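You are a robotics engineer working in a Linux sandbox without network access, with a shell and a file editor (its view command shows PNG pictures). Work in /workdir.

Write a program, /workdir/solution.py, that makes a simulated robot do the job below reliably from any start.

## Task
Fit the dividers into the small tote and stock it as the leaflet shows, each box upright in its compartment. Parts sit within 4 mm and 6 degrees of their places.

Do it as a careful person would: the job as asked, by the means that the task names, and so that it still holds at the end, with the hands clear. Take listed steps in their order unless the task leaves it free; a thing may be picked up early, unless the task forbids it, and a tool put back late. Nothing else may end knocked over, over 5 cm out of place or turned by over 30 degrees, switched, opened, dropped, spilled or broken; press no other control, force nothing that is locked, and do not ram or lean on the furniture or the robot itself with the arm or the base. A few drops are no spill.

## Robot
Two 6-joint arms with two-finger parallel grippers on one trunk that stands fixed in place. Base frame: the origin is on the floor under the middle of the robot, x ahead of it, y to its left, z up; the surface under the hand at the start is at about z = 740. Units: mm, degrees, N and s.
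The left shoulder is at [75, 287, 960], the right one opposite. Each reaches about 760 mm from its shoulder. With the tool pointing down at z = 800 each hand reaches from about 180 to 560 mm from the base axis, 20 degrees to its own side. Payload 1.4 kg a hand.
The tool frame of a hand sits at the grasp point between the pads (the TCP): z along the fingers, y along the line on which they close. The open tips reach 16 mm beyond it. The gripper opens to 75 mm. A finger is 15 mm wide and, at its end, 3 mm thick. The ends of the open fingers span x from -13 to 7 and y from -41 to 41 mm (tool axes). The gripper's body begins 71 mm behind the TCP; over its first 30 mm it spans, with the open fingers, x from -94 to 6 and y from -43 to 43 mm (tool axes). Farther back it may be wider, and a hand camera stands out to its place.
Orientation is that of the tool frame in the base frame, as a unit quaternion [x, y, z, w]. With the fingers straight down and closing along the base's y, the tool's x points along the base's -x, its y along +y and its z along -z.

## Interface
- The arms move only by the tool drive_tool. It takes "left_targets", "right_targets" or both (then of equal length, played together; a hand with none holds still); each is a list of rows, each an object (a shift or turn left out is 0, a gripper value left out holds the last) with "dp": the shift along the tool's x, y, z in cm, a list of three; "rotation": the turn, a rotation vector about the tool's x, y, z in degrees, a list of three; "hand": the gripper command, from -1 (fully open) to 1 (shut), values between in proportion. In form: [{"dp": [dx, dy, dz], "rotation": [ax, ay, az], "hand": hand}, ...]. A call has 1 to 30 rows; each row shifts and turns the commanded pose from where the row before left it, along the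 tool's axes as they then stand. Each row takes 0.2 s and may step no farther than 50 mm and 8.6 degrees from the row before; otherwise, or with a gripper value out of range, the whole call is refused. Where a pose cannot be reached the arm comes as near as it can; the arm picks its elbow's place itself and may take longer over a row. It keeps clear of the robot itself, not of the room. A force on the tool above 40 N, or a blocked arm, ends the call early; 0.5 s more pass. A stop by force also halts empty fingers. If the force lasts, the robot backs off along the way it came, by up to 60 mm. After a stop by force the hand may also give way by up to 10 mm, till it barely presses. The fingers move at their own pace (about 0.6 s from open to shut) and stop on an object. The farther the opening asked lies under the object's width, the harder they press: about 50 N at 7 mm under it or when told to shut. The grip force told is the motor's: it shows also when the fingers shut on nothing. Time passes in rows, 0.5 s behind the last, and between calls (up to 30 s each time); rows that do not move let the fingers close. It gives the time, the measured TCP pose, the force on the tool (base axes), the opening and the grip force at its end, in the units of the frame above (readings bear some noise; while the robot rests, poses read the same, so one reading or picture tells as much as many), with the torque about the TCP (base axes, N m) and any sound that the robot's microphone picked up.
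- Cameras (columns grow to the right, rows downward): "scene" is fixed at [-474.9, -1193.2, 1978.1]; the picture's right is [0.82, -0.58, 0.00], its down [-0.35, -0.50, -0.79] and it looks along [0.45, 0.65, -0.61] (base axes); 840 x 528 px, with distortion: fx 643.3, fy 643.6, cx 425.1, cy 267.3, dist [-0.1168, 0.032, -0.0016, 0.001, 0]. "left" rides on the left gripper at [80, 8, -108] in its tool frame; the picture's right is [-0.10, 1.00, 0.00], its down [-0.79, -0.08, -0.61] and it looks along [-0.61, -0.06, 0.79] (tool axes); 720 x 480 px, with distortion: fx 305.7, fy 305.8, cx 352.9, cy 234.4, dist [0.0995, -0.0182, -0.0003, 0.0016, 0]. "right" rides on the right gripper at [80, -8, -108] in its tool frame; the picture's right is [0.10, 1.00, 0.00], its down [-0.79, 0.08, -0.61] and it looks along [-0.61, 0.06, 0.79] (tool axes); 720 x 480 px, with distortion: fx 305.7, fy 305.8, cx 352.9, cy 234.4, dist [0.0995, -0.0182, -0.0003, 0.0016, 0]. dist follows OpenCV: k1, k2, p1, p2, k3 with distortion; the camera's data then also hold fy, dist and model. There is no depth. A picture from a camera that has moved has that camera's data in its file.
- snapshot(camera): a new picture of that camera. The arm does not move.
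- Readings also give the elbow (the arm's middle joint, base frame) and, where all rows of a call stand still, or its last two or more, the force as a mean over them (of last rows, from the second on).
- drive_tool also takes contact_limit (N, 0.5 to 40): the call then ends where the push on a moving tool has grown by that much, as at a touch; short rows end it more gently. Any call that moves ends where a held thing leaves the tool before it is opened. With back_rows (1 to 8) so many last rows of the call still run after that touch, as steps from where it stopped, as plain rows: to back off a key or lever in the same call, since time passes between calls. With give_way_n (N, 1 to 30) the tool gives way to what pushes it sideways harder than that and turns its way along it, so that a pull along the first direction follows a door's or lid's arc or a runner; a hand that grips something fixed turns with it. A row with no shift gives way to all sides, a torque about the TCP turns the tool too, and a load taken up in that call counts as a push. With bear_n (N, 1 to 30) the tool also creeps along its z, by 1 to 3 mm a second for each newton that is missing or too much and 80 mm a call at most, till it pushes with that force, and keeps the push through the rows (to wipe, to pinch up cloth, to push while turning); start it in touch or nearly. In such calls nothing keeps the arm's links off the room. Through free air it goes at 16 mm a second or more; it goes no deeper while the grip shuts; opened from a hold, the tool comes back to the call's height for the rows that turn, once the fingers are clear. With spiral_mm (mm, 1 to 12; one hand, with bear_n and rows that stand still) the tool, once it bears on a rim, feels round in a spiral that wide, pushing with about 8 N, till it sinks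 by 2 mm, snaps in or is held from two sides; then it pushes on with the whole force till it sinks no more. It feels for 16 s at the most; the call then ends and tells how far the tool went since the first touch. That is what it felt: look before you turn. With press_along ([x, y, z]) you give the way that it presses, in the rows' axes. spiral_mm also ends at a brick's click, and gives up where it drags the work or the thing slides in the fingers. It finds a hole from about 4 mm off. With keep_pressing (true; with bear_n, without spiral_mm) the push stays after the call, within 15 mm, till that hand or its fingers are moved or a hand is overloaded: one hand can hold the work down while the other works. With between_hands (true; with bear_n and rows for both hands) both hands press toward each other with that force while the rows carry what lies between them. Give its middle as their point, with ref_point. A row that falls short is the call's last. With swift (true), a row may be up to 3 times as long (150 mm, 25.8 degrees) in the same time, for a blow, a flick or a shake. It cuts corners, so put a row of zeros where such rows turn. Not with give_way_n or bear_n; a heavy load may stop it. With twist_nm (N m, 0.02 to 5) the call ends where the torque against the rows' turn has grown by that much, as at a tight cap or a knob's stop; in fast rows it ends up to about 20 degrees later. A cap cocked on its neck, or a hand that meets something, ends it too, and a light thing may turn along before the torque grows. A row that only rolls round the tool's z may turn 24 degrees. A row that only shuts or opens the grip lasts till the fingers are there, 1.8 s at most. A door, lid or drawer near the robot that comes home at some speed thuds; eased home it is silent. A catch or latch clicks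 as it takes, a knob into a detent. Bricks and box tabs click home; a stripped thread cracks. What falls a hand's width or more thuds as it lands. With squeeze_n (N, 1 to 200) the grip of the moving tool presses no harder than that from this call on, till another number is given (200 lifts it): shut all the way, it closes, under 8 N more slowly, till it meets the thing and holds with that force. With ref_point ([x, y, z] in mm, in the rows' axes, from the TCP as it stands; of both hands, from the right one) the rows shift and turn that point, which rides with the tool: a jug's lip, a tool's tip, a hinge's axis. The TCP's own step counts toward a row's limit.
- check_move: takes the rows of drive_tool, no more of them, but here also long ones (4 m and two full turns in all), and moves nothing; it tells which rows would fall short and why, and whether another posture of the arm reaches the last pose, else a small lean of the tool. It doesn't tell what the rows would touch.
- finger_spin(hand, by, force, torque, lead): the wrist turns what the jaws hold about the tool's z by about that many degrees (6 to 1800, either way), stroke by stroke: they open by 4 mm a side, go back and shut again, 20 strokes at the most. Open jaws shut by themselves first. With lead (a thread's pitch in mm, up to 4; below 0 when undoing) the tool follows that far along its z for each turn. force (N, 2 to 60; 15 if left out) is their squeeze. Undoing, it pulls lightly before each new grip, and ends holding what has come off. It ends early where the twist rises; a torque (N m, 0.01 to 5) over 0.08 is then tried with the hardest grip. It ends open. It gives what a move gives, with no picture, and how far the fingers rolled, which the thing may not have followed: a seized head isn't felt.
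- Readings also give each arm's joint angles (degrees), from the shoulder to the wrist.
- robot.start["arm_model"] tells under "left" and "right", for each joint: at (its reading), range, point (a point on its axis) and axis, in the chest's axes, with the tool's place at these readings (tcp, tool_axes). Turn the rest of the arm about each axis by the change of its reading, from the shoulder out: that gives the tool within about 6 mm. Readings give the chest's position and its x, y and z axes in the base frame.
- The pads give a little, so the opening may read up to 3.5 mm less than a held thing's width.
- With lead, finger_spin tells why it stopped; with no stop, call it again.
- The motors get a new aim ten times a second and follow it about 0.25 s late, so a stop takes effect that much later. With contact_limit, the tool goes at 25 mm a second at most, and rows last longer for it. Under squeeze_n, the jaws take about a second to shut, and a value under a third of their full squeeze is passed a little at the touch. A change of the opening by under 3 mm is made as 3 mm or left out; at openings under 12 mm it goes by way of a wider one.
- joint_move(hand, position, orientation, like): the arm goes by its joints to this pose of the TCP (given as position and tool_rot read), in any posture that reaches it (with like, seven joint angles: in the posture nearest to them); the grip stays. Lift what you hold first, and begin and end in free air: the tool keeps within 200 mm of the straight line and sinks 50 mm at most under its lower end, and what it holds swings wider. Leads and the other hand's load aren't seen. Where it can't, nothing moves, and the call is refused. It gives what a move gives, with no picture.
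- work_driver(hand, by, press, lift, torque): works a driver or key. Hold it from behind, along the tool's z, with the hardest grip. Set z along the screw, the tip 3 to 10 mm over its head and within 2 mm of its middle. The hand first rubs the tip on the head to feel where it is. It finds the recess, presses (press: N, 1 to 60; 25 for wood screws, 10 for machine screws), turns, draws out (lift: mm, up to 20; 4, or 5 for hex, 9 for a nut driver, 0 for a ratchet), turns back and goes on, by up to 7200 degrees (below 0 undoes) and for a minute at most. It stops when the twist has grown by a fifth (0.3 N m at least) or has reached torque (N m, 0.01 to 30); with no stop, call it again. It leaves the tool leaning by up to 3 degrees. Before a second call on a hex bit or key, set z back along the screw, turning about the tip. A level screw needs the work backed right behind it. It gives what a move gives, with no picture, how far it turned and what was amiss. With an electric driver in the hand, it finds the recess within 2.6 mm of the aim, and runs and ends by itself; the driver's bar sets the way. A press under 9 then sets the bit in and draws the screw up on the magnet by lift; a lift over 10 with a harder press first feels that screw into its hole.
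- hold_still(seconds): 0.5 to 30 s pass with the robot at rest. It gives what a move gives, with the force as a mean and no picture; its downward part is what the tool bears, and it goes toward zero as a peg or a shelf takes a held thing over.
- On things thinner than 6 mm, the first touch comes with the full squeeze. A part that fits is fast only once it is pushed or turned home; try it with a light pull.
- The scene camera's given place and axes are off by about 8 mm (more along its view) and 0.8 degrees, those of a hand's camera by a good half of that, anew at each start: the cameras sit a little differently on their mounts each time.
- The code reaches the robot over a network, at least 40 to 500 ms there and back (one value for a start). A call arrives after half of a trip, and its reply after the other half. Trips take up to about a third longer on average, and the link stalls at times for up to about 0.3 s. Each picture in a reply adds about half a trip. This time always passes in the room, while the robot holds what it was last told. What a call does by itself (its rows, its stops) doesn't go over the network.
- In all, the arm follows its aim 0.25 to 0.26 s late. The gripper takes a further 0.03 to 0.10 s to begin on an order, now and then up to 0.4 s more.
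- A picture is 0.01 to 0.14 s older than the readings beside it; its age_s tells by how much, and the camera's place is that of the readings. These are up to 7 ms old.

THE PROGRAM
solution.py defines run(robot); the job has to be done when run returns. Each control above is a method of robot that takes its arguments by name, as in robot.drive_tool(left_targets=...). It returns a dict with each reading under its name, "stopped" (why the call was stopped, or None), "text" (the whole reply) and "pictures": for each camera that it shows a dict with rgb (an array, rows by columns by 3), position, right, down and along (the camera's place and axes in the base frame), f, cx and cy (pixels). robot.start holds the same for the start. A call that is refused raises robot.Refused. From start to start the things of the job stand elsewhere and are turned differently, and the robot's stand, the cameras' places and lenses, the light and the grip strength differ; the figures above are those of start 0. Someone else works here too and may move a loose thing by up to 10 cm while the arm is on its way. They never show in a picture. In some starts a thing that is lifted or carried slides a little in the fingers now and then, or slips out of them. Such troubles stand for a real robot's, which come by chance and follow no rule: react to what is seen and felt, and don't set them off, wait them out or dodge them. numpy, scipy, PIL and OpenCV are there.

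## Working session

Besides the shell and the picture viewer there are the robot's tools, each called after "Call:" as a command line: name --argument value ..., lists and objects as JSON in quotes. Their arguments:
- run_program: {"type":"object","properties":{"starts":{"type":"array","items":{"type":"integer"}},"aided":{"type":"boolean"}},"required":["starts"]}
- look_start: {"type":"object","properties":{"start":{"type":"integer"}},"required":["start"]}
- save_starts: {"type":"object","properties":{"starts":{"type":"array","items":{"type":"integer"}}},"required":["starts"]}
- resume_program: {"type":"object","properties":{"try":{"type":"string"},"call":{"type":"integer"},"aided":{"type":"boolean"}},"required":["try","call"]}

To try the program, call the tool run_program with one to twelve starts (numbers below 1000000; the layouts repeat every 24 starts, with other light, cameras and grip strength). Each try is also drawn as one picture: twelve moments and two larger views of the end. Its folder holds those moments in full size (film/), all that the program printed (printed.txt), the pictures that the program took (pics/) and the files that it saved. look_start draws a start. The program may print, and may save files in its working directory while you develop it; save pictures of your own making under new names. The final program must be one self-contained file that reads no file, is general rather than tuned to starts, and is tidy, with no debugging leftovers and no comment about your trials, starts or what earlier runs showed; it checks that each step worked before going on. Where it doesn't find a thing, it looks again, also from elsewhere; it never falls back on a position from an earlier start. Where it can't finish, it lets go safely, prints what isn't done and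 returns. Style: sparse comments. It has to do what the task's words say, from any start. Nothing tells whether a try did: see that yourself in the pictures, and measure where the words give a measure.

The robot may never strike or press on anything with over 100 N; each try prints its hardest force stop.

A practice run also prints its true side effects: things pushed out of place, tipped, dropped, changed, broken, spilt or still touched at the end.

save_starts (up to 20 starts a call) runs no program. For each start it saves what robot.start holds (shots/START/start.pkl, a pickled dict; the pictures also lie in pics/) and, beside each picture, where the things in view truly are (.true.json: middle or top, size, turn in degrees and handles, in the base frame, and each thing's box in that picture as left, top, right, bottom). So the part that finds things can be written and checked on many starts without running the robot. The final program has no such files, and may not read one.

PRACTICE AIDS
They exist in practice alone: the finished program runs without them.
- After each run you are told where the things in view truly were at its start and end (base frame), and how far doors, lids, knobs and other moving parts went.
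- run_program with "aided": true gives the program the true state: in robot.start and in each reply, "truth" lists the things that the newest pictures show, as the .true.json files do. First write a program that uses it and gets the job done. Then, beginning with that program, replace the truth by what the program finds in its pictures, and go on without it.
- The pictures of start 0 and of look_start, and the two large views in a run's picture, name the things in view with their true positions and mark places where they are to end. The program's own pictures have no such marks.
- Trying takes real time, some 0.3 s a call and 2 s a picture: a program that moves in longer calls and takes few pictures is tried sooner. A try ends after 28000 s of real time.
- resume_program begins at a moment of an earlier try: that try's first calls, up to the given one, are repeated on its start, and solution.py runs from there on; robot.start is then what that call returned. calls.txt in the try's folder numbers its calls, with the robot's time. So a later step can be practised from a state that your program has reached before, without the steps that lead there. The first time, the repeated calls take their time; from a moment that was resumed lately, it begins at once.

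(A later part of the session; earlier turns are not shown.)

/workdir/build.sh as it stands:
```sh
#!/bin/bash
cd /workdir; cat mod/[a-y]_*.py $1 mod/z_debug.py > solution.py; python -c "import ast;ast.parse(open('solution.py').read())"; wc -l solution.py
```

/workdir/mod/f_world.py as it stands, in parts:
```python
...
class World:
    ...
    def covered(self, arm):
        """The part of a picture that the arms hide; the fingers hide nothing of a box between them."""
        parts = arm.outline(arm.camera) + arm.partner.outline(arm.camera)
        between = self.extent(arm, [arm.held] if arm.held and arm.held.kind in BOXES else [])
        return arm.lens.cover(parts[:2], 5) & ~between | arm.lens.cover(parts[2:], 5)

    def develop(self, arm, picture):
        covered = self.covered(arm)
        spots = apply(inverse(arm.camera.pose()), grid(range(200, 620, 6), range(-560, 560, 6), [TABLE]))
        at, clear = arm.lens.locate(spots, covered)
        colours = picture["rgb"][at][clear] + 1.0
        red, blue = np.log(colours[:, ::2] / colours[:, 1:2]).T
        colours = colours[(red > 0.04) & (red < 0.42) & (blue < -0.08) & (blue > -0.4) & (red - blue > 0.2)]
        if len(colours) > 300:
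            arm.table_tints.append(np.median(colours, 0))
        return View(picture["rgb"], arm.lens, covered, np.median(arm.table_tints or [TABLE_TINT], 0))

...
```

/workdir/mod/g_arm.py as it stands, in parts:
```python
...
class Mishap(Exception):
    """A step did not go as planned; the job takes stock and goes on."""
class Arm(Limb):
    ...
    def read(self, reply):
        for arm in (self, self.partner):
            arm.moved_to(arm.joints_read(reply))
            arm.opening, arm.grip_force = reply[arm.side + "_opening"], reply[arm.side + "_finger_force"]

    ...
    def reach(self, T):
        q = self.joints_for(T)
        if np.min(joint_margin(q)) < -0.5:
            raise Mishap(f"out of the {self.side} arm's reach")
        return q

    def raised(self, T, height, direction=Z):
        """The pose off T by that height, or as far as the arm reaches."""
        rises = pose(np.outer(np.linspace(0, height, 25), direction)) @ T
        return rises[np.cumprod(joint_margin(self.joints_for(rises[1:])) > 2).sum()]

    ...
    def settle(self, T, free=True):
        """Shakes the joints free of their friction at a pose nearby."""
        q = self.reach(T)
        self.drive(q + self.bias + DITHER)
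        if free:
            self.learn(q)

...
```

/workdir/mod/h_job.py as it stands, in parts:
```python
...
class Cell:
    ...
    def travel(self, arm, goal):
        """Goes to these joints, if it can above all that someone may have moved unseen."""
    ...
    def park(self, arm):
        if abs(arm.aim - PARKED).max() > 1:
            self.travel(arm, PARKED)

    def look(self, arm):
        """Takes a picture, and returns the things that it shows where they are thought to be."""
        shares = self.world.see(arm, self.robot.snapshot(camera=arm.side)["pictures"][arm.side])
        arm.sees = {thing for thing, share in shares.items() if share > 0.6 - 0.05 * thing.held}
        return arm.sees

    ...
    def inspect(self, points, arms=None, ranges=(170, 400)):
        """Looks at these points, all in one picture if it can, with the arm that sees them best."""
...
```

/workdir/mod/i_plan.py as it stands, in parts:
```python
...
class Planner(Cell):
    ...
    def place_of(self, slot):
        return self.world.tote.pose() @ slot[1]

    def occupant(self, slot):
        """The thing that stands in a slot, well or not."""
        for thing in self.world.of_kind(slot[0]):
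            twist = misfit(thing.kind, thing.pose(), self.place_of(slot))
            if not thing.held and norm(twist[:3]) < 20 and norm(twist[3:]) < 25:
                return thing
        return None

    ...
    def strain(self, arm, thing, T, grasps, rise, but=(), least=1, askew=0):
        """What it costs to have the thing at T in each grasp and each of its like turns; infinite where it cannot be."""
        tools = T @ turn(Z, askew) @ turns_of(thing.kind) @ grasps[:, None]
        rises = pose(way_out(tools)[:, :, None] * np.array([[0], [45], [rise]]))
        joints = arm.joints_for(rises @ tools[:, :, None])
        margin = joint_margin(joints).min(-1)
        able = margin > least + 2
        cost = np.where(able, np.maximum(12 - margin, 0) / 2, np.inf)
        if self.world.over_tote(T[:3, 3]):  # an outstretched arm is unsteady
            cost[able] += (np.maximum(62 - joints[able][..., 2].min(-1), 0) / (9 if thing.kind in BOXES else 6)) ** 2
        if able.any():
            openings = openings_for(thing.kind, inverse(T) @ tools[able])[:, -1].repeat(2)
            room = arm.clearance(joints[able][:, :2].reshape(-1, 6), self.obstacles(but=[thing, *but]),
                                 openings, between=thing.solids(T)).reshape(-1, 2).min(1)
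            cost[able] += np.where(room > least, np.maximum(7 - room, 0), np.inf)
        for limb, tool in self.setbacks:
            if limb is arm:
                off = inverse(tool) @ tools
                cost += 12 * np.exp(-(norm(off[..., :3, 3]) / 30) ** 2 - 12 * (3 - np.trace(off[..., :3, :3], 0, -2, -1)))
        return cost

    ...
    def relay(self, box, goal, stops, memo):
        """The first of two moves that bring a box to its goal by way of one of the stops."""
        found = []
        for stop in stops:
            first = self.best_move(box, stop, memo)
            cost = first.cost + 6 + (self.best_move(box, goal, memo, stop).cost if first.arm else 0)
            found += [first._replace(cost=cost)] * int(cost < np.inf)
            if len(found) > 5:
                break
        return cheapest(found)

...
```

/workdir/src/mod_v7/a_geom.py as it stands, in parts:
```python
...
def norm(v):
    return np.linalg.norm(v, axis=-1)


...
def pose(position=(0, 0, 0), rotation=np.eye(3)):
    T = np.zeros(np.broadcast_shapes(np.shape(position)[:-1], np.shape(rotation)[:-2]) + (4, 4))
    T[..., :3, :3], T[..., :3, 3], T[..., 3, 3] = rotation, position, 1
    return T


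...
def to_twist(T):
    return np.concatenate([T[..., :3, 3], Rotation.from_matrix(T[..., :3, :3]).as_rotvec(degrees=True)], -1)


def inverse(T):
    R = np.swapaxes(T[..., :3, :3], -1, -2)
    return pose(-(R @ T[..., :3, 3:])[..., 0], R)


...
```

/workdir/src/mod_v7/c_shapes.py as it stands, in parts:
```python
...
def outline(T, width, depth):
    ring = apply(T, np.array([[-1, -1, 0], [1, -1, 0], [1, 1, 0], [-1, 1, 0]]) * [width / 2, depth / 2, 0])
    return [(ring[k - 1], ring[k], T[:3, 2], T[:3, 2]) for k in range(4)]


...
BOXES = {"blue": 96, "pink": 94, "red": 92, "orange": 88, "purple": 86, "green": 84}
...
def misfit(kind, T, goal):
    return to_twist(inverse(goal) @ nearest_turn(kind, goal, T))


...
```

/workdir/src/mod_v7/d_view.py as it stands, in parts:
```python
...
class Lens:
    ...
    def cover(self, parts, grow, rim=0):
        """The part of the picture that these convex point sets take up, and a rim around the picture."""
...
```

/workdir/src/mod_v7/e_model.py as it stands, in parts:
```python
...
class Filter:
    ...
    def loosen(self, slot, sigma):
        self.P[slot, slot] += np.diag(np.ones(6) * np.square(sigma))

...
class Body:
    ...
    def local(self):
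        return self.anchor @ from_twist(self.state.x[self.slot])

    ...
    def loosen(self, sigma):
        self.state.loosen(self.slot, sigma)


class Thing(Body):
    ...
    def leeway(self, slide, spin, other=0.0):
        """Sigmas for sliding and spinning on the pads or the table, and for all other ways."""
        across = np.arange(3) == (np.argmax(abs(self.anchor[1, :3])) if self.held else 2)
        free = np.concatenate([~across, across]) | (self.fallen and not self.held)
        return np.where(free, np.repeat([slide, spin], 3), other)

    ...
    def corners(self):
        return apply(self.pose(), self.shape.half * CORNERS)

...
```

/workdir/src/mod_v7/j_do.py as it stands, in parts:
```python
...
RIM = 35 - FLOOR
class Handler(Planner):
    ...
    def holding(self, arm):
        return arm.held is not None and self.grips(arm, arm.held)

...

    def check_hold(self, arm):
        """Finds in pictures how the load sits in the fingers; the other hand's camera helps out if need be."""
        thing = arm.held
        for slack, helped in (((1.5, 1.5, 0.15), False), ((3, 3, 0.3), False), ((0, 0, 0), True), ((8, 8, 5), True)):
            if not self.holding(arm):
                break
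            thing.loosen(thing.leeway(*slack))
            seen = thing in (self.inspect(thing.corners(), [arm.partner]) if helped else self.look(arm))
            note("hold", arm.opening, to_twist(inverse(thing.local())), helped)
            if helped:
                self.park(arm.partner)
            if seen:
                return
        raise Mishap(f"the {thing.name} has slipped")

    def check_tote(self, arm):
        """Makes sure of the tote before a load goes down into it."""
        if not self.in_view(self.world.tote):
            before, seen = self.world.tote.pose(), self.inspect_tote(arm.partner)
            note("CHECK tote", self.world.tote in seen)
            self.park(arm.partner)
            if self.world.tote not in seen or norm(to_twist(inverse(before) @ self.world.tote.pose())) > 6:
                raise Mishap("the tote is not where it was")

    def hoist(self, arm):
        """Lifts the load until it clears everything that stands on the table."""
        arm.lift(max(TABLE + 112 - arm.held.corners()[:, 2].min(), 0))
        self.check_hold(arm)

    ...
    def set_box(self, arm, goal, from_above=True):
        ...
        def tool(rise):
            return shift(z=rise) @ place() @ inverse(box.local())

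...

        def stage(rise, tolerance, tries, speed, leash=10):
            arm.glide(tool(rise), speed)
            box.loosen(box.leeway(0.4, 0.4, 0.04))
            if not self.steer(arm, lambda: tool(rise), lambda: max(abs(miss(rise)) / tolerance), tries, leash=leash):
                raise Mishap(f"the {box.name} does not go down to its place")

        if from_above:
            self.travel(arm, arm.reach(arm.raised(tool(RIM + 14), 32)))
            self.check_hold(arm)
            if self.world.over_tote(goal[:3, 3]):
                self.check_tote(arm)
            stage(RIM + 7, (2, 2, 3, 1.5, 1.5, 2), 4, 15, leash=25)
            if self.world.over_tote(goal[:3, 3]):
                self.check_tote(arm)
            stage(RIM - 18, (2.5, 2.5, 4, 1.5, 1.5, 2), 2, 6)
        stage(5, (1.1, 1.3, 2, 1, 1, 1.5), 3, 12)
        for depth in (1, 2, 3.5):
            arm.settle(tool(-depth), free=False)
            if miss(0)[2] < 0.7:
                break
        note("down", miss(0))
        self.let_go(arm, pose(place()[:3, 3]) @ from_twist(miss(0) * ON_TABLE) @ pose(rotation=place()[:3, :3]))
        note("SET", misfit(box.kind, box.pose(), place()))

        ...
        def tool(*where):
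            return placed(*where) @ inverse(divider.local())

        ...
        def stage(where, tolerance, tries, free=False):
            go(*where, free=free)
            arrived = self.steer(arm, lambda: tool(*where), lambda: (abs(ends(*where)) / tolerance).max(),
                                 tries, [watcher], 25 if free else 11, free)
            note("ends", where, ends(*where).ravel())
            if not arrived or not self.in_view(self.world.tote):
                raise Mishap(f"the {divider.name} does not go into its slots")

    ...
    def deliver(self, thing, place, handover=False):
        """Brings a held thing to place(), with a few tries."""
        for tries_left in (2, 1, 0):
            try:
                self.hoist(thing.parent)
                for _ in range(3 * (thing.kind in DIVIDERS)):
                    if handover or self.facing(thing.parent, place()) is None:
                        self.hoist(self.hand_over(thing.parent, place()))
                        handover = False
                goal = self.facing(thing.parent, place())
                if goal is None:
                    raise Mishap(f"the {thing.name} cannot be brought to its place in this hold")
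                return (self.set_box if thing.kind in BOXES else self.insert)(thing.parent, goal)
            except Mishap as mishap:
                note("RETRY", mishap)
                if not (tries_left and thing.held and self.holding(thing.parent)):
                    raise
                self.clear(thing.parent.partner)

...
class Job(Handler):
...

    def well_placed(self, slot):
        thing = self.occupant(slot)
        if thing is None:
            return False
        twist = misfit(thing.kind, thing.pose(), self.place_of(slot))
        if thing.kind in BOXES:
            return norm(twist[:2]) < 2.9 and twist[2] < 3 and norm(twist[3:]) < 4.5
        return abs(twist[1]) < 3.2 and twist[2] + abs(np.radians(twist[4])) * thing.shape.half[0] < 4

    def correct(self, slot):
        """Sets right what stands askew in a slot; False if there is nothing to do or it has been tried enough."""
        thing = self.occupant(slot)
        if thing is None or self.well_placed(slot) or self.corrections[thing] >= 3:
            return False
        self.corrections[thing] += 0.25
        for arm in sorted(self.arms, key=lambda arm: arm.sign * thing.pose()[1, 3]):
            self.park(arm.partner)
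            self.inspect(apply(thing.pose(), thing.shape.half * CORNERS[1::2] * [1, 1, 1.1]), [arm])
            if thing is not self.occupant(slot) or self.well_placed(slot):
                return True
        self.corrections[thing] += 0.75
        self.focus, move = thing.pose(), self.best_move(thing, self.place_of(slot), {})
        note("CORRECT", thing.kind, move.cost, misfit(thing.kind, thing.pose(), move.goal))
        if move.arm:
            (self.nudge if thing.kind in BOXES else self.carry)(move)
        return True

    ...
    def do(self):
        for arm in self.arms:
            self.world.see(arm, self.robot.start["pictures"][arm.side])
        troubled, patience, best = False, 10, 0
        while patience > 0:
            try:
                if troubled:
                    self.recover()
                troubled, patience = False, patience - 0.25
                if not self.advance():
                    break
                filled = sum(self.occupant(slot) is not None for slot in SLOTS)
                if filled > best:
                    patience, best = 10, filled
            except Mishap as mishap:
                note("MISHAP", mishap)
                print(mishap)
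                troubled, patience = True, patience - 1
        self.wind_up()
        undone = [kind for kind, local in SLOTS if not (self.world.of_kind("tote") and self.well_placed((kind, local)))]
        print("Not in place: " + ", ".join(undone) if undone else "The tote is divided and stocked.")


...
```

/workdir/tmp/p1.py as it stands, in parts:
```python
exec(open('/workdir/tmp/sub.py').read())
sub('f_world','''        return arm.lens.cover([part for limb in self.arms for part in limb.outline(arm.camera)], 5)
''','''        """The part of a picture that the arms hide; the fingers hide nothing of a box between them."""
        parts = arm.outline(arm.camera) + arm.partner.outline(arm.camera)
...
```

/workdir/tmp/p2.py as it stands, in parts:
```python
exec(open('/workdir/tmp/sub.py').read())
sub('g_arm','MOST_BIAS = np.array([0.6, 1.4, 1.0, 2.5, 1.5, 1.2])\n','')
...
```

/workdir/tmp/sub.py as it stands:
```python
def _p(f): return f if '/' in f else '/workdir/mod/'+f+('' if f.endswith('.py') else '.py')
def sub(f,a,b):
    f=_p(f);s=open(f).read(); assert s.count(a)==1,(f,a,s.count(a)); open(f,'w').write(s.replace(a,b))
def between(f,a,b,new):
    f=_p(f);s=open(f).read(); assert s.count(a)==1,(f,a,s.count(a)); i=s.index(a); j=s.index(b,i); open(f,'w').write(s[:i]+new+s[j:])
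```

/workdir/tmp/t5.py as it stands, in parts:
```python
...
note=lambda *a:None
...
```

```bash
cd /workdir; python - <<'E'
exec(open('tmp/sub.py').read())
between('f_world','''        """The part of a picture that the arms hide; the fingers''','''
    def develop''','''        return arm.lens.cover([part for limb in self.arms for part in limb.outline(arm.camera)], 5)
''')
between('j_do','    def check_hold','    def check_tote','''    def check_hold(self, arm, knocked=False):
        """Finds in pictures how the load sits in the fingers; the other hand's camera helps out if need be."""
        thing = arm.held
        own = [((1.5, 1.5, 0.15), False), ((3, 3, 0.3), False)]
        for slack, helped in own * (not knocked) + [((4 * knocked, 10 * knocked), True), ((8, 8, 5), True)] + own * knocked:
            if not self.holding(arm):
                break
            thing.loosen(thing.leeway(*slack))
            seen = thing in (self.inspect(thing.corners(), [arm.partner]) if helped else self.look(arm))
            note("hold", arm.opening, to_twist(inverse(thing.local())), helped)
            if helped:
                self.park(arm.partner)
            if seen:
                return
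        raise Mishap(f"the {thing.name} has slipped")

''')
sub('j_do','''    def hoist(self, arm):''','''    def hoist(self, arm, knocked=False):''')
sub('j_do','''.min(), 0))
        self.check_hold(arm)''','''.min(), 0))
        self.check_hold(arm, knocked)''')
sub('j_do','''                self.hoist(thing.parent)
''','''                self.hoist(thing.parent, knocked=tries_left < 2 and thing.kind in BOXES)
''')
sub('j_do','''            self.travel(arm, arm.reach(arm.raised(tool(RIM + 14), 32)))
''','''            hover = arm.raised(tool(RIM + 14), 32)
            self.travel(arm, arm.reach(hover))
            arm.settle(hover)
''')
between('j_do','        stage(5, (1.1','        note("down"','''        stage(3.5, (1, 1.2, 2, 1, 1, 1.5), 4, 12)
''')
between('j_do','    def well_placed','    def correct','''    def well_placed(self, slot, limit=2.9):
        thing = self.occupant(slot)
        if thing is None:
            return False
        twist = misfit(thing.kind, thing.pose(), self.place_of(slot))
        if thing.kind in BOXES:
            return norm(twist[:3]) < limit and norm(twist[3:]) < 1.5 * limit
        return abs(twist[1]) < max(limit, 3.2) and twist[2] + abs(np.radians(twist[4])) * thing.shape.half[0] < 4

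''')
sub('j_do','self.well_placed((kind, local)))]','self.well_placed((kind, local), 4))]')
sub('i_plan','(9 if thing.kind in BOXES else 6)','(11 if thing.kind in BOXES else 7)')
sub('i_plan','cost = first.cost + 6 +','cost = first.cost + 9 +')
E
./build.sh; (OMP_NUM_THREADS=1 python tmp/t5.py "range(0,24,2)" > tmp/t5a.txt 2>&1 &) ; OMP_NUM_THREADS=1 timeout 570 python tmp/t5.py "range(1,24,2)" > tmp/t5b.txt 2>&1; cat tmp/t5a.txt tmp/t5b.txt | sort -n
```

```text
2308 solution.py
0 20 DRAGl:rp0o11c3[21.  6.]-21 blu:rp-20o0c9q41
1 12 DRAGs:lp0o2c3[-27.  14.]-15 blu:rp0o0c13R ora:rp20o6c21R
2 15 DRAGs:lp0o2c2[-26.   3.]10 ora:rp30o0c25R blu:rp0o0c12R ora:rp20o0c16R
3 8
4 6
5 7
6 8
7 15 DRAGs:lp0o2c3[-10.  -4.]-13
8 7 lon:lp-30o60c25 >rp51o52cinfqnan >lp-20o95c12q41 pin:rp51o12c25q35 pur:rp20o0c20R gre:rp65o12c23q111
9 10 DRAGs:lp10o2c5[-6. 11.]17 sho:lp-40o40c25 >rp20o65c0q103 ora:rp-20o0c19R
10 7
11 7 FAIL[('pink', [66.0, -37.0])] [ 782. -327.]
12 8 lon:rp-30o60c25 >lp37o115c13q38 DRAGs:lp0o9c22[-13.  -4.]-18 red:lp0o0c21R sho:rp51o65c20q128
13 8 lon:rp51o52c26 >lp-30o60cinfqnan >rp58o45c15q37 DRAGs:lp20o2c6[-14.  -7.]-18 sho:lp58o5c22q41
14 9 ora:rp-10o0c17R red:lp0o0c12R gre:rp30o0c25R
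15 8
16 7 blu:rp0o0c11R
17 8 pur:rp0o0c12R
18 6 blu:rp65o0c24R
19 7 pin:rp71o6s-18c46q79 blu:rp20o0c15R
20 9 blu:rp37o0c14R ora:rp0o0c14R
21 7 ora:rp37o6c15q43
22 7
23 30 DRAGl:rp0o3c2[30. 17.]8 ora:rp-20o0c15R
```

Call:
run_program --starts '[130,133,134,137,140,143]' --aided true

```text
start 130: the program ran to its end; ended at 2079 s after 734 calls; force stops 0; side effects: none; picture: runs/021_start130/film.png
truly, at the start (base frame, mm): small tote middle [462.0, 46.0, 775.0], turned -95.0 degrees; long divider middle [266.0, 15.0, 776.0], turned -90.0 degrees; long divider middle [310.0, 15.0, 776.0], turned -90.0 degrees; short divider middle [442.0, 325.0, 776.0], turned -92.0 degrees; short divider middle [486.0, 323.0, 776.0], turned -92.0 degrees; short divider middle [530.0, 321.0, 776.0], turned -92.0 degrees; candle bulb box middle [361.0, -264.0, 788.0], turned 62.0 degrees; candle bulb box middle [271.0, 242.0, 788.0], turned 158.0 degrees; gauze box middle [590.0, -262.0, 787.0], turned 31.0 degrees; loose tea box middle [406.0, -501.0, 786.0], turned -153.0 degrees; hand cream box middle [530.0, -403.0, 784.0], turned 53.0 degrees; ear plug box middle [252.0, -326.0, 783.0], turned -126.0 degrees; loose tea box middle [331.0, 331.0, 786.0], turned -58.0 degrees; hand cream box middle [499.0, -178.0, 784.0], turned -26.0 degrees; ear plug box middle [272.0, -206.0, 783.0], turned 101.0 degrees; small battery box middle [342.0, -372.0, 782.0], turned -126.0 degrees
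truly, at the end (base frame, mm): small tote middle [462.0, 43.0, 775.0], turned -95.0 degrees; long divider middle [495.0, 41.0, 774.0], turned 85.0 degrees; long divider middle [429.0, 47.0, 774.0], turned -95.0 degrees; short divider middle [462.0, 44.0, 774.0], turned 174.0 degrees; short divider middle [455.0, -30.0, 774.0], turned 174.0 degrees; short divider middle [469.0, 118.0, 774.0], turned 174.0 degrees; candle bulb box middle [532.0, 75.0, 792.0], turned 85.0 degrees; candle bulb box middle [537.0, 149.0, 792.0], turned 85.0 degrees; gauze box middle [523.0, 0.0, 791.0], turned -5.0 degrees; loose tea box middle [516.0, -73.0, 790.0], turned 174.0 degrees; hand cream box middle [473.0, 157.0, 788.0], turned 175.0 degrees; ear plug box middle [398.0, 87.0, 787.0], turned 175.0 degrees; loose tea box middle [451.0, -67.0, 790.0], turned -5.0 degrees; hand cream box middle [407.0, 161.0, 788.0], turned -95.0 degrees; ear plug box middle [466.0, 81.0, 787.0], turned 175.0 degrees; small battery box middle [386.0, -62.0, 786.0], turned -95.0 degrees
The tote is divided and stocked.
pictures 299 calls 734 sim 2078.8 real 1468

start 133: the program ran to its end; ended at 2706 s after 961 calls; force stops 2, the hardest at 40 N; side effects: none; picture: runs/021_start133/film.png
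truly, at the start (base frame, mm): small tote middle [550.0, -47.0, 775.0], turned -90.0 degrees; long divider middle [336.0, -67.0, 776.0], turned -101.0 degrees; long divider middle [379.0, -76.0, 776.0], turned -101.0 degrees; short divider middle [566.0, 290.0, 776.0], turned -116.0 degrees; short divider middle [606.0, 270.0, 776.0], turned -116.0 degrees; short divider middle [645.0, 251.0, 776.0], turned -116.0 degrees; candle bulb box middle [650.0, -350.0, 788.0], turned 160.0 degrees; candle bulb box middle [404.0, 177.0, 788.0], turned -92.0 degrees; gauze box middle [648.0, -258.0, 787.0], turned 55.0 degrees; loose tea box middle [459.0, -258.0, 786.0], turned 98.0 degrees; hand cream box middle [520.0, -412.0, 784.0], turned -76.0 degrees; ear plug box middle [528.0, -574.0, 783.0], turned 90.0 degrees; loose tea box middle [427.0, 268.0, 786.0], turned 72.0 degrees; hand cream box middle [395.0, -354.0, 784.0], turned 49.0 degrees; ear plug box middle [360.0, -582.0, 783.0], turned 16.0 degrees; small battery box middle [361.0, -464.0, 782.0], turned 120.0 degrees
truly, at the end (base frame, mm): small tote middle [550.0, -46.0, 775.0], turned -90.0 degrees; long divider middle [517.0, -46.0, 774.0], turned -90.0 degrees; long divider middle [583.0, -46.0, 774.0], turned -90.0 degrees; short divider middle [549.0, 29.0, 774.0], turned -180.0 degrees; short divider middle [550.0, -46.0, 774.0], turned -180.0 degrees; short divider middle [551.0, -120.0, 774.0], turned -180.0 degrees; candle bulb box middle [615.0, -7.0, 792.0], turned -180.0 degrees; candle bulb box middle [615.0, 66.0, 792.0], turned 0.0 degrees; gauze box middle [617.0, -82.0, 791.0], turned 90.0 degrees; loose tea box middle [615.0, -156.0, 790.0], turned 90.0 degrees; hand cream box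 middle [549.0, 65.0, 788.0], turned 0.0 degrees; ear plug box middle [483.0, -10.0, 787.0], turned 90.0 degrees; loose tea box middle [550.0, -156.0, 790.0], turned 0.0 degrees; hand cream box middle [483.0, 66.0, 788.0], turned 90.0 degrees; ear plug box middle [551.0, -9.0, 787.0], turned 0.0 degrees; small battery box middle [484.0, -157.0, 786.0], turned 90.0 degrees
the short divider is not where it was
right arm: stopped in row 11 (right hand): the force on the tool passed its limit at 40 N (the readings are from after the stop); the commanded pose is now the measured one
the green box is not where it was
right arm: stopped in row 8 (right hand): the held thing left the tool; the commanded pose is now the measured one
the purple box does not go down to its place
The tote is divided and stocked.
pictures 381 calls 961 sim 2705.7 real 1895

start 134: the program ran to its end; ended at 2167 s after 851 calls; force stops 0; side effects: none; picture: runs/021_start134/film.png
truly, at the start (base frame, mm): small tote middle [495.0, -90.0, 775.0], turned -85.0 degrees; long divider middle [302.0, -79.0, 776.0], turned -91.0 degrees; long divider middle [346.0, -80.0, 776.0], turned -91.0 degrees; short divider middle [467.0, 249.0, 776.0], turned -112.0 degrees; short divider middle [508.0, 233.0, 776.0], turned -112.0 degrees; short divider middle [549.0, 216.0, 776.0], turned -112.0 degrees; candle bulb box middle [523.0, -569.0, 788.0], turned 5.0 degrees; candle bulb box middle [308.0, 161.0, 788.0], turned 73.0 degrees; gauze box middle [712.0, -460.0, 787.0], turned -23.0 degrees; loose tea box middle [515.0, -358.0, 786.0], turned 89.0 degrees; hand cream box middle [674.0, -585.0, 784.0], turned -169.0 degrees; ear plug box middle [284.0, -397.0,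 783.0], turned -68.0 degrees; loose tea box middle [360.0, 284.0, 786.0], turned 18.0 degrees; hand cream box middle [544.0, -452.0, 784.0], turned 94.0 degrees; ear plug box middle [354.0, -645.0, 783.0], turned -31.0 degrees; small battery box middle [500.0, -658.0, 782.0], turned 139.0 degrees
truly, at the end (base frame, mm): small tote middle [496.0, -90.0, 775.0], turned -85.0 degrees; long divider middle [462.0, -93.0, 774.0], turned 95.0 degrees; long divider middle [528.0, -88.0, 774.0], turned 95.0 degrees; short divider middle [501.0, -164.0, 774.0], turned -175.0 degrees; short divider middle [495.0, -91.0, 774.0], turned -175.0 degrees; short divider middle [489.0, -17.0, 774.0], turned -175.0 degrees; candle bulb box middle [556.0, -49.0, 792.0], turned 5.0 degrees; candle bulb box middle [554.0, 25.0, 792.0], turned -177.0 degrees; gauze box middle [562.0, -124.0, 791.0], turned 4.0 degrees; loose tea box middle [568.0, -197.0, 790.0], turned 95.0 degrees; hand cream box middle [419.0, 16.0, 788.0], turned -176.0 degrees; ear plug box middle [492.0, -53.0, 787.0], turned -85.0 degrees; loose tea box middle [503.0, -202.0, 790.0], turned -176.0 degrees; hand cream box middle [487.0, 23.0, 788.0], turned 5.0 degrees; ear plug box middle [427.0, -59.0, 787.0], turned 5.0 degrees; small battery box middle [439.0, -207.0, 786.0], turned -175.0 degrees
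right arm: stopped in row 7 (right hand): the held thing left the tool; the commanded pose is now the measured one
The tote is divided and stocked.
pictures 338 calls 851 sim 2167.0 real 1480

start 137: the program ran to its end; ended at 1583 s after 621 calls; force stops 0; side effects: none; picture: runs/021_start137/film.png
truly, at the start (base frame, mm): small tote middle [492.0, 23.0, 775.0], turned 87.0 degrees; long divider middle [252.0, 46.0, 776.0], turned -86.0 degrees; long divider middle [296.0, 49.0, 776.0], turned -86.0 degrees; short divider middle [344.0, 295.0, 776.0], turned -83.0 degrees; short divider middle [388.0, 300.0, 776.0], turned -83.0 degrees; short divider middle [431.0, 305.0, 776.0], turned -83.0 degrees; candle bulb box middle [469.0, -192.0, 788.0], turned 41.0 degrees; candle bulb box middle [643.0, 375.0, 788.0], turned -122.0 degrees; gauze box middle [475.0, -433.0, 787.0], turned -180.0 degrees; loose tea box middle [335.0, -373.0, 786.0], turned 68.0 degrees; hand cream box middle [417.0, -326.0, 784.0], turned -109.0 degrees; ear plug box middle [223.0, -314.0, 783.0], turned 42.0 degrees; loose tea box middle [348.0, 464.0, 786.0], turned 123.0 degrees; hand cream box middle [604.0, -398.0, 784.0], turned 134.0 degrees; ear plug box middle [335.0, -486.0, 783.0], turned -120.0 degrees; small battery box middle [310.0, -291.0, 782.0], turned 113.0 degrees
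truly, at the end (base frame, mm): small tote middle [492.0, 21.0, 775.0], turned 87.0 degrees; long divider middle [525.0, 20.0, 774.0], turned 87.0 degrees; long divider middle [459.0, 24.0, 774.0], turned -93.0 degrees; short divider middle [492.0, 22.0, 774.0], turned -3.0 degrees; short divider middle [496.0, 96.0, 774.0], turned -3.0 degrees; short divider middle [489.0, -53.0, 774.0], turned -3.0 degrees; candle bulb box middle [560.0, 54.0, 792.0], turned 87.0 degrees; candle bulb box middle [563.0, 128.0, 792.0], turned -93.0 degrees; gauze box middle [554.0, -19.0, 791.0], turned -93.0 degrees; loose tea box middle [551.0, -92.0, 790.0], turned 87.0 degrees; hand cream box middle [432.0, 137.0, 788.0], turned 177.0 degrees; ear plug box middle [428.0, 62.0, 787.0], turned 87.0 degrees; loose tea box middle [485.0, -90.0, 790.0], turned 87.0 degrees; hand cream box middle [497.0, 132.0, 788.0], turned 177.0 degrees; ear plug box middle [493.0, 57.0, 787.0], turned -93.0 degrees; small battery box middle [420.0, -87.0, 786.0], turned 87.0 degrees
The tote is divided and stocked.
pictures 259 calls 621 sim 1583.0 real 1198

start 140: the program ran to its end; ended at 1844 s after 648 calls; force stops 0; side effects: none; picture: runs/021_start140/film.png
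truly, at the start (base frame, mm): small tote middle [464.0, 103.0, 775.0], turned -88.0 degrees; long divider middle [231.0, 113.0, 776.0], turned -85.0 degrees; long divider middle [275.0, 117.0, 776.0], turned -85.0 degrees; short divider middle [381.0, 385.0, 776.0], turned -87.0 degrees; short divider middle [425.0, 387.0, 776.0], turned -87.0 degrees; short divider middle [469.0, 389.0, 776.0], turned -87.0 degrees; candle bulb box middle [634.0, -295.0, 788.0], turned -116.0 degrees; candle bulb box middle [560.0, 353.0, 788.0], turned 104.0 degrees; gauze box middle [393.0, -458.0, 787.0], turned 9.0 degrees; loose tea box middle [509.0, -115.0, 786.0], turned 47.0 degrees; hand cream box middle [365.0, -242.0, 784.0], turned 48.0 degrees; ear plug box middle [254.0, -148.0, 783.0], turned -22.0 degrees; loose tea box middle [240.0, 335.0, 786.0], turned 24.0 degrees; hand cream box middle [244.0, -303.0, 784.0], turned -57.0 degrees; ear plug box middle [522.0, -259.0, 783.0], turned -129.0 degrees; small battery box middle [443.0, -363.0, 782.0], turned -130.0 degrees
truly, at the end (base frame, mm): small tote middle [465.0, 102.0, 775.0], turned -88.0 degrees; long divider middle [432.0, 101.0, 774.0], turned -88.0 degrees; long divider middle [498.0, 103.0, 774.0], turned -88.0 degrees; short divider middle [467.0, 28.0, 774.0], turned 2.0 degrees; short divider middle [465.0, 102.0, 774.0], turned 2.0 degrees; short divider middle [463.0, 176.0, 774.0], turned 2.0 degrees; candle bulb box middle [529.0, 142.0, 792.0], turned 2.0 degrees; candle bulb box middle [529.0, 216.0, 792.0], turned 90.0 degrees; gauze box middle [533.0, 66.0, 791.0], turned 92.0 degrees; loose tea box middle [533.0, -7.0, 790.0], turned 2.0 degrees; hand cream box middle [461.0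, 213.0, 788.0], turned 2.0 degrees; ear plug box middle [463.0, 138.0, 787.0], turned 2.0 degrees; loose tea box middle [468.0, -9.0, 790.0], turned 91.0 degrees; hand cream box middle [395.0, 211.0, 788.0], turned -88.0 degrees; ear plug box middle [400.0, 138.0, 787.0], turned -88.0 degrees; small battery box middle [402.0, -11.0, 786.0], turned -178.0 degrees
The tote is divided and stocked.
pictures 266 calls 648 sim 1844.0 real 1333

start 143: the program ran to its end; ended at 1743 s after 619 calls; force stops 0; side effects: none; picture: runs/021_start143/film.png
truly, at the start (base frame, mm): small tote middle [399.0, 20.0, 775.0], turned 95.0 degrees; long divider middle [184.0, 31.0, 776.0], turned -86.0 degrees; long divider middle [228.0, 34.0, 776.0], turned -86.0 degrees; short divider middle [397.0, 299.0, 776.0], turned -56.0 degrees; short divider middle [434.0, 323.0, 776.0], turned -56.0 degrees; short divider middle [471.0, 348.0, 776.0], turned -56.0 degrees; candle bulb box middle [484.0, -375.0, 788.0], turned -76.0 degrees; candle bulb box middle [201.0, 251.0, 788.0], turned -48.0 degrees; gauze box middle [278.0, -385.0, 787.0], turned -96.0 degrees; loose tea box middle [386.0, -208.0, 786.0], turned -1.0 degrees; hand cream box middle [209.0, -291.0, 784.0], turned -22.0 degrees; ear plug box middle [514.0, -293.0, 783.0], turned 74.0 degrees; loose tea box middle [255.0, 427.0, 786.0], turned -54.0 degrees; hand cream box middle [403.0, -479.0, 784.0], turned 50.0 degrees; ear plug box middle [572.0, -447.0, 783.0], turned -55.0 degrees; small battery box middle [593.0, -295.0, 782.0], turned -91.0 degrees
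truly, at the end (base frame, mm): small tote middle [399.0, 21.0, 775.0], turned 95.0 degrees; long divider middle [366.0, 18.0, 774.0], turned -85.0 degrees; long divider middle [431.0, 24.0, 774.0], turned -85.0 degrees; short divider middle [405.0, -53.0, 774.0], turned 5.0 degrees; short divider middle [392.0, 95.0, 774.0], turned 5.0 degrees; short divider middle [398.0, 21.0, 774.0], turned 5.0 degrees; candle bulb box middle [460.0, 65.0, 792.0], turned 6.0 degrees; candle bulb box middle [455.0, 139.0, 792.0], turned 96.0 degrees; gauze box middle [466.0, -9.0, 791.0], turned -85.0 degrees; loose tea box middle [473.0, -84.0, 790.0], turned -85.0 degrees; hand cream box middle [323.0, 126.0, 788.0], turned 5.0 degrees; ear plug box middle [395.0, 58.0, 787.0], turned 5.0 degrees; loose tea box middle [408.0, -89.0, 790.0], turned 5.0 degrees; hand cream box middle [388.0, 131.0, 788.0], turned -175.0 degrees; ear plug box middle [329.0, 51.0, 787.0], turned 5.0 degrees; small battery box middle [341.0, -95.0, 786.0], turned -84.0 degrees
The tote is divided and stocked.
pictures 257 calls 619 sim 1743.3 real 1275
```

```bash
cd /workdir; cp -r mod src/mod_v8; python tmp/fin.py 021_start130 021_start133 021_start134 021_start137 021_start140 021_start143; for s in 130 133 134 137 140 143; do echo == $s; grep -E "MISHAP|RETRY|CORRECT|STOPPED|SOUND|forget|HANDOVER|DRAG|CHECK" runs/021_start$s/log.txt | cut -c1-170; done
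```

```text
021_start130 RETRY2 MISHAP0 CORRECT0 forget0 REFUSED0 SOUND0 
   lo 0,1(0.1,-0.1) lo -0,1(-0.2,-0.9) sh -1,1(0.0,0.0) sh -0,1(0.0,0.4) sh 0,1(0.3,1.0) bl -0,1(-0.6,0.8) bl 1,1(1.1,0.8) pi -1,-0(-1.0,-0.4) re -2,1(-0.9,0.4) or 1,3(0.2,2.7) pu 1,1(1.1,0.6) re -1,1(-0.3,0.3) or 1,1(-0.4,0.5) pu -2,1(-1.8,0.8) gr ?(-0.7,1.1) gr -1,0(-0.3,-0.4)
021_start133 RETRY5 MISHAP5 CORRECT1 forget0 REFUSED0 SOUND0 
   lo 0,0(0.4,-0.0) lo -0,0(0.4,-0.2) sh 1,0(-0.2,-0.7) sh 0,0(-0.1,-0.1) sh -1,1(-0.7,0.2) bl -1,1(0.3,0.6) bl -1,2(-0.2,1.4) pi 1,1(2.0,0.2) re -1,1(-1.1,0.5) or -1,-0(-0.2,-0.2) pu 1,-0(2.0,-0.3) re 0,1(0.0,0.4) or -1,1(-0.8,0.6) pu -1,-1(-0.5,-1.0) gr ?(-1.0,-0.7) gr -0,0(-0.3,-0.2)
021_start134 RETRY2 MISHAP1 CORRECT5 forget0 REFUSED0 SOUND0 
   lo -1,-1(-0.1,-0.7) lo -1,-0(-0.2,0.4) sh -1,0(0.3,0.0) sh -1,-1(0.3,-0.2) sh -1,-1(0.4,0.2) bl 2,-2(2.4,-0.3) bl -2,-1(-1.1,-0.5) pi -3,-3(-1.1,-2.2) re -3,-1(-1.0,-1.0) or 1,2(0.6,2.7) pu -1,0(-0.0,0.5) re -3,-1(-0.7,-1.3) or -2,1(-1.5,0.8) pu -0,-0(-0.2,0.1) gr ?(-0.3,0.1) gr -1,-0(0.0,-0.3)
021_start137 RETRY0 MISHAP0 CORRECT0 forget0 REFUSED0 SOUND0 
   lo 0,1(0.4,-0.8) lo -0,1(0.2,-0.2) sh 1,0(0.5,0.3) sh -0,1(0.1,0.8) sh 0,1(0.6,0.3) bl -0,-1(0.4,-0.8) bl 0,-1(0.6,-0.5) pi -2,0(-1.0,-0.4) re -1,2(-0.5,0.5) or -1,-0(-0.2,-0.4) pu -1,-1(-0.7,-0.8) re -1,0(-1.0,0.2) or -0,1(0.1,1.7) pu -0,0(-0.6,0.7) gr ?(-1.7,0.2) gr -1,-0(-0.6,-0.3)
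021_start140 RETRY0 MISHAP0 CORRECT0 forget0 REFUSED0 SOUND0 
   lo 0,-0(0.5,-0.9) lo -0,0(0.3,-0.6) sh -1,0(0.4,-0.7) sh 0,0(0.4,-0.5) sh 1,-0(0.8,-0.8) bl 2,0(2.3,0.4) bl -0,1(-0.3,0.9) pi 1,-1(2.1,-1.2) re -2,0(-0.1,-0.4) or -0,-0(-0.2,-0.5) pu -1,-1(-0.6,-1.1) re -1,0(0.3,-0.6) or -0,-0(-0.6,-0.7) pu 2,1(2.6,0.6) gr ?(-0.6,-0.5) gr -1,1(-0.7,-0.5)
021_start143 RETRY0 MISHAP0 CORRECT0 forget0 REFUSED0 SOUND0 
   lo -1,0(0.1,0.1) lo -0,-0(-0.0,0.2) sh -0,0(0.1,-0.7) sh -1,0(-0.1,-0.2) sh -1,0(0.2,-0.0) bl 0,1(2.5,0.8) bl -1,1(-0.3,0.9) pi -2,1(-0.4,0.0) re -1,0(-0.8,0.1) or -1,-1(-0.2,-0.9) pu -1,0(0.4,-0.1) re -1,1(-0.3,0.7) or -1,-0(-0.2,0.0) pu -1,-1(-0.7,-1.0) gr ?(-0.9,-0.6) gr -2,1(-2.2,0.1)
== 130
[ 92] RETRY the short divider does not go into its slots
[219] RETRY the orange box does not go down to its place
== 133
[ 84] DRAG short left 4.86 [-16.     0.    23.81   0.   170.     0.  ] [534.7  293.27 776.  ]
[ 91] MISHAP the short divider is not where it was
[180] RETRY the short divider stays on the rim
[242] RETRY the pink box does not go down to its place
[244] RETRY the pink box cannot be brought to its place in this hold
[245] STOPPED stopped (right hand): the force on the tool passed its limit at 40 N (the readings are from after the stop); the commanded pose is now the measured one
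[249] CHECK tote True
[251] STOPPED stopped in row 11 (right hand): the force on the tool passed its limit at 40 N (the readings are from after the stop); the commanded pose is now the measure
[251] RETRY right arm: stopped in row 11 (right hand): the force on the tool passed its limit at 40 N (the readings are from after the stop); the commanded pose is now th
[251] MISHAP right arm: stopped in row 11 (right hand): the force on the tool passed its limit at 40 N (the readings are from after the stop); the commanded pose is now t
[317] MISHAP the green box is not where it was
[330] STOPPED stopped in row 8 (right hand): the held thing left the tool; the commanded pose is now the measured one
[330] RETRY right arm: stopped in row 8 (right hand): the held thing left the tool; the commanded pose is now the measured one
[330] MISHAP right arm: stopped in row 8 (right hand): the held thing left the tool; the commanded pose is now the measured one
[356] CORRECT purple 8.31 [-4.93 -0.13 -0.42  0.02  0.07  0.15]
[363] MISHAP the purple box does not go down to its place
== 134
[145] STOPPED stopped in row 7 (right hand): the held thing left the tool; the commanded pose is now the measured one
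[145] RETRY right arm: stopped in row 7 (right hand): the held thing left the tool; the commanded pose is now the measured one
[145] MISHAP right arm: stopped in row 7 (right hand): the held thing left the tool; the commanded pose is now the measured one
[185] RETRY no free way for the right arm
[196] CORRECT blue 4.58 [-3.24  0.19 -0.82 -0.01  0.09  0.07]
[233] CORRECT orange 10.28 [-3.63  0.82 -0.39  0.05  0.03  0.02]
[242] CORRECT orange 10.38 [-0.66  4.87 -0.46  0.08 -0.05  0.38]
[253] CORRECT orange 7.59 [-1.23  3.86 -0.52 -0.1  -0.03  0.27]
[330] CORRECT red 9.43 [-1.73 -2.35 -0.63 -0.19 -0.07 -0.15]
== 137
== 140
== 143
[ 11] DRAG long right 1.64 [   3.   -0.   23. -180.    0.    0.] [254.23  19.32 776.  ]
```

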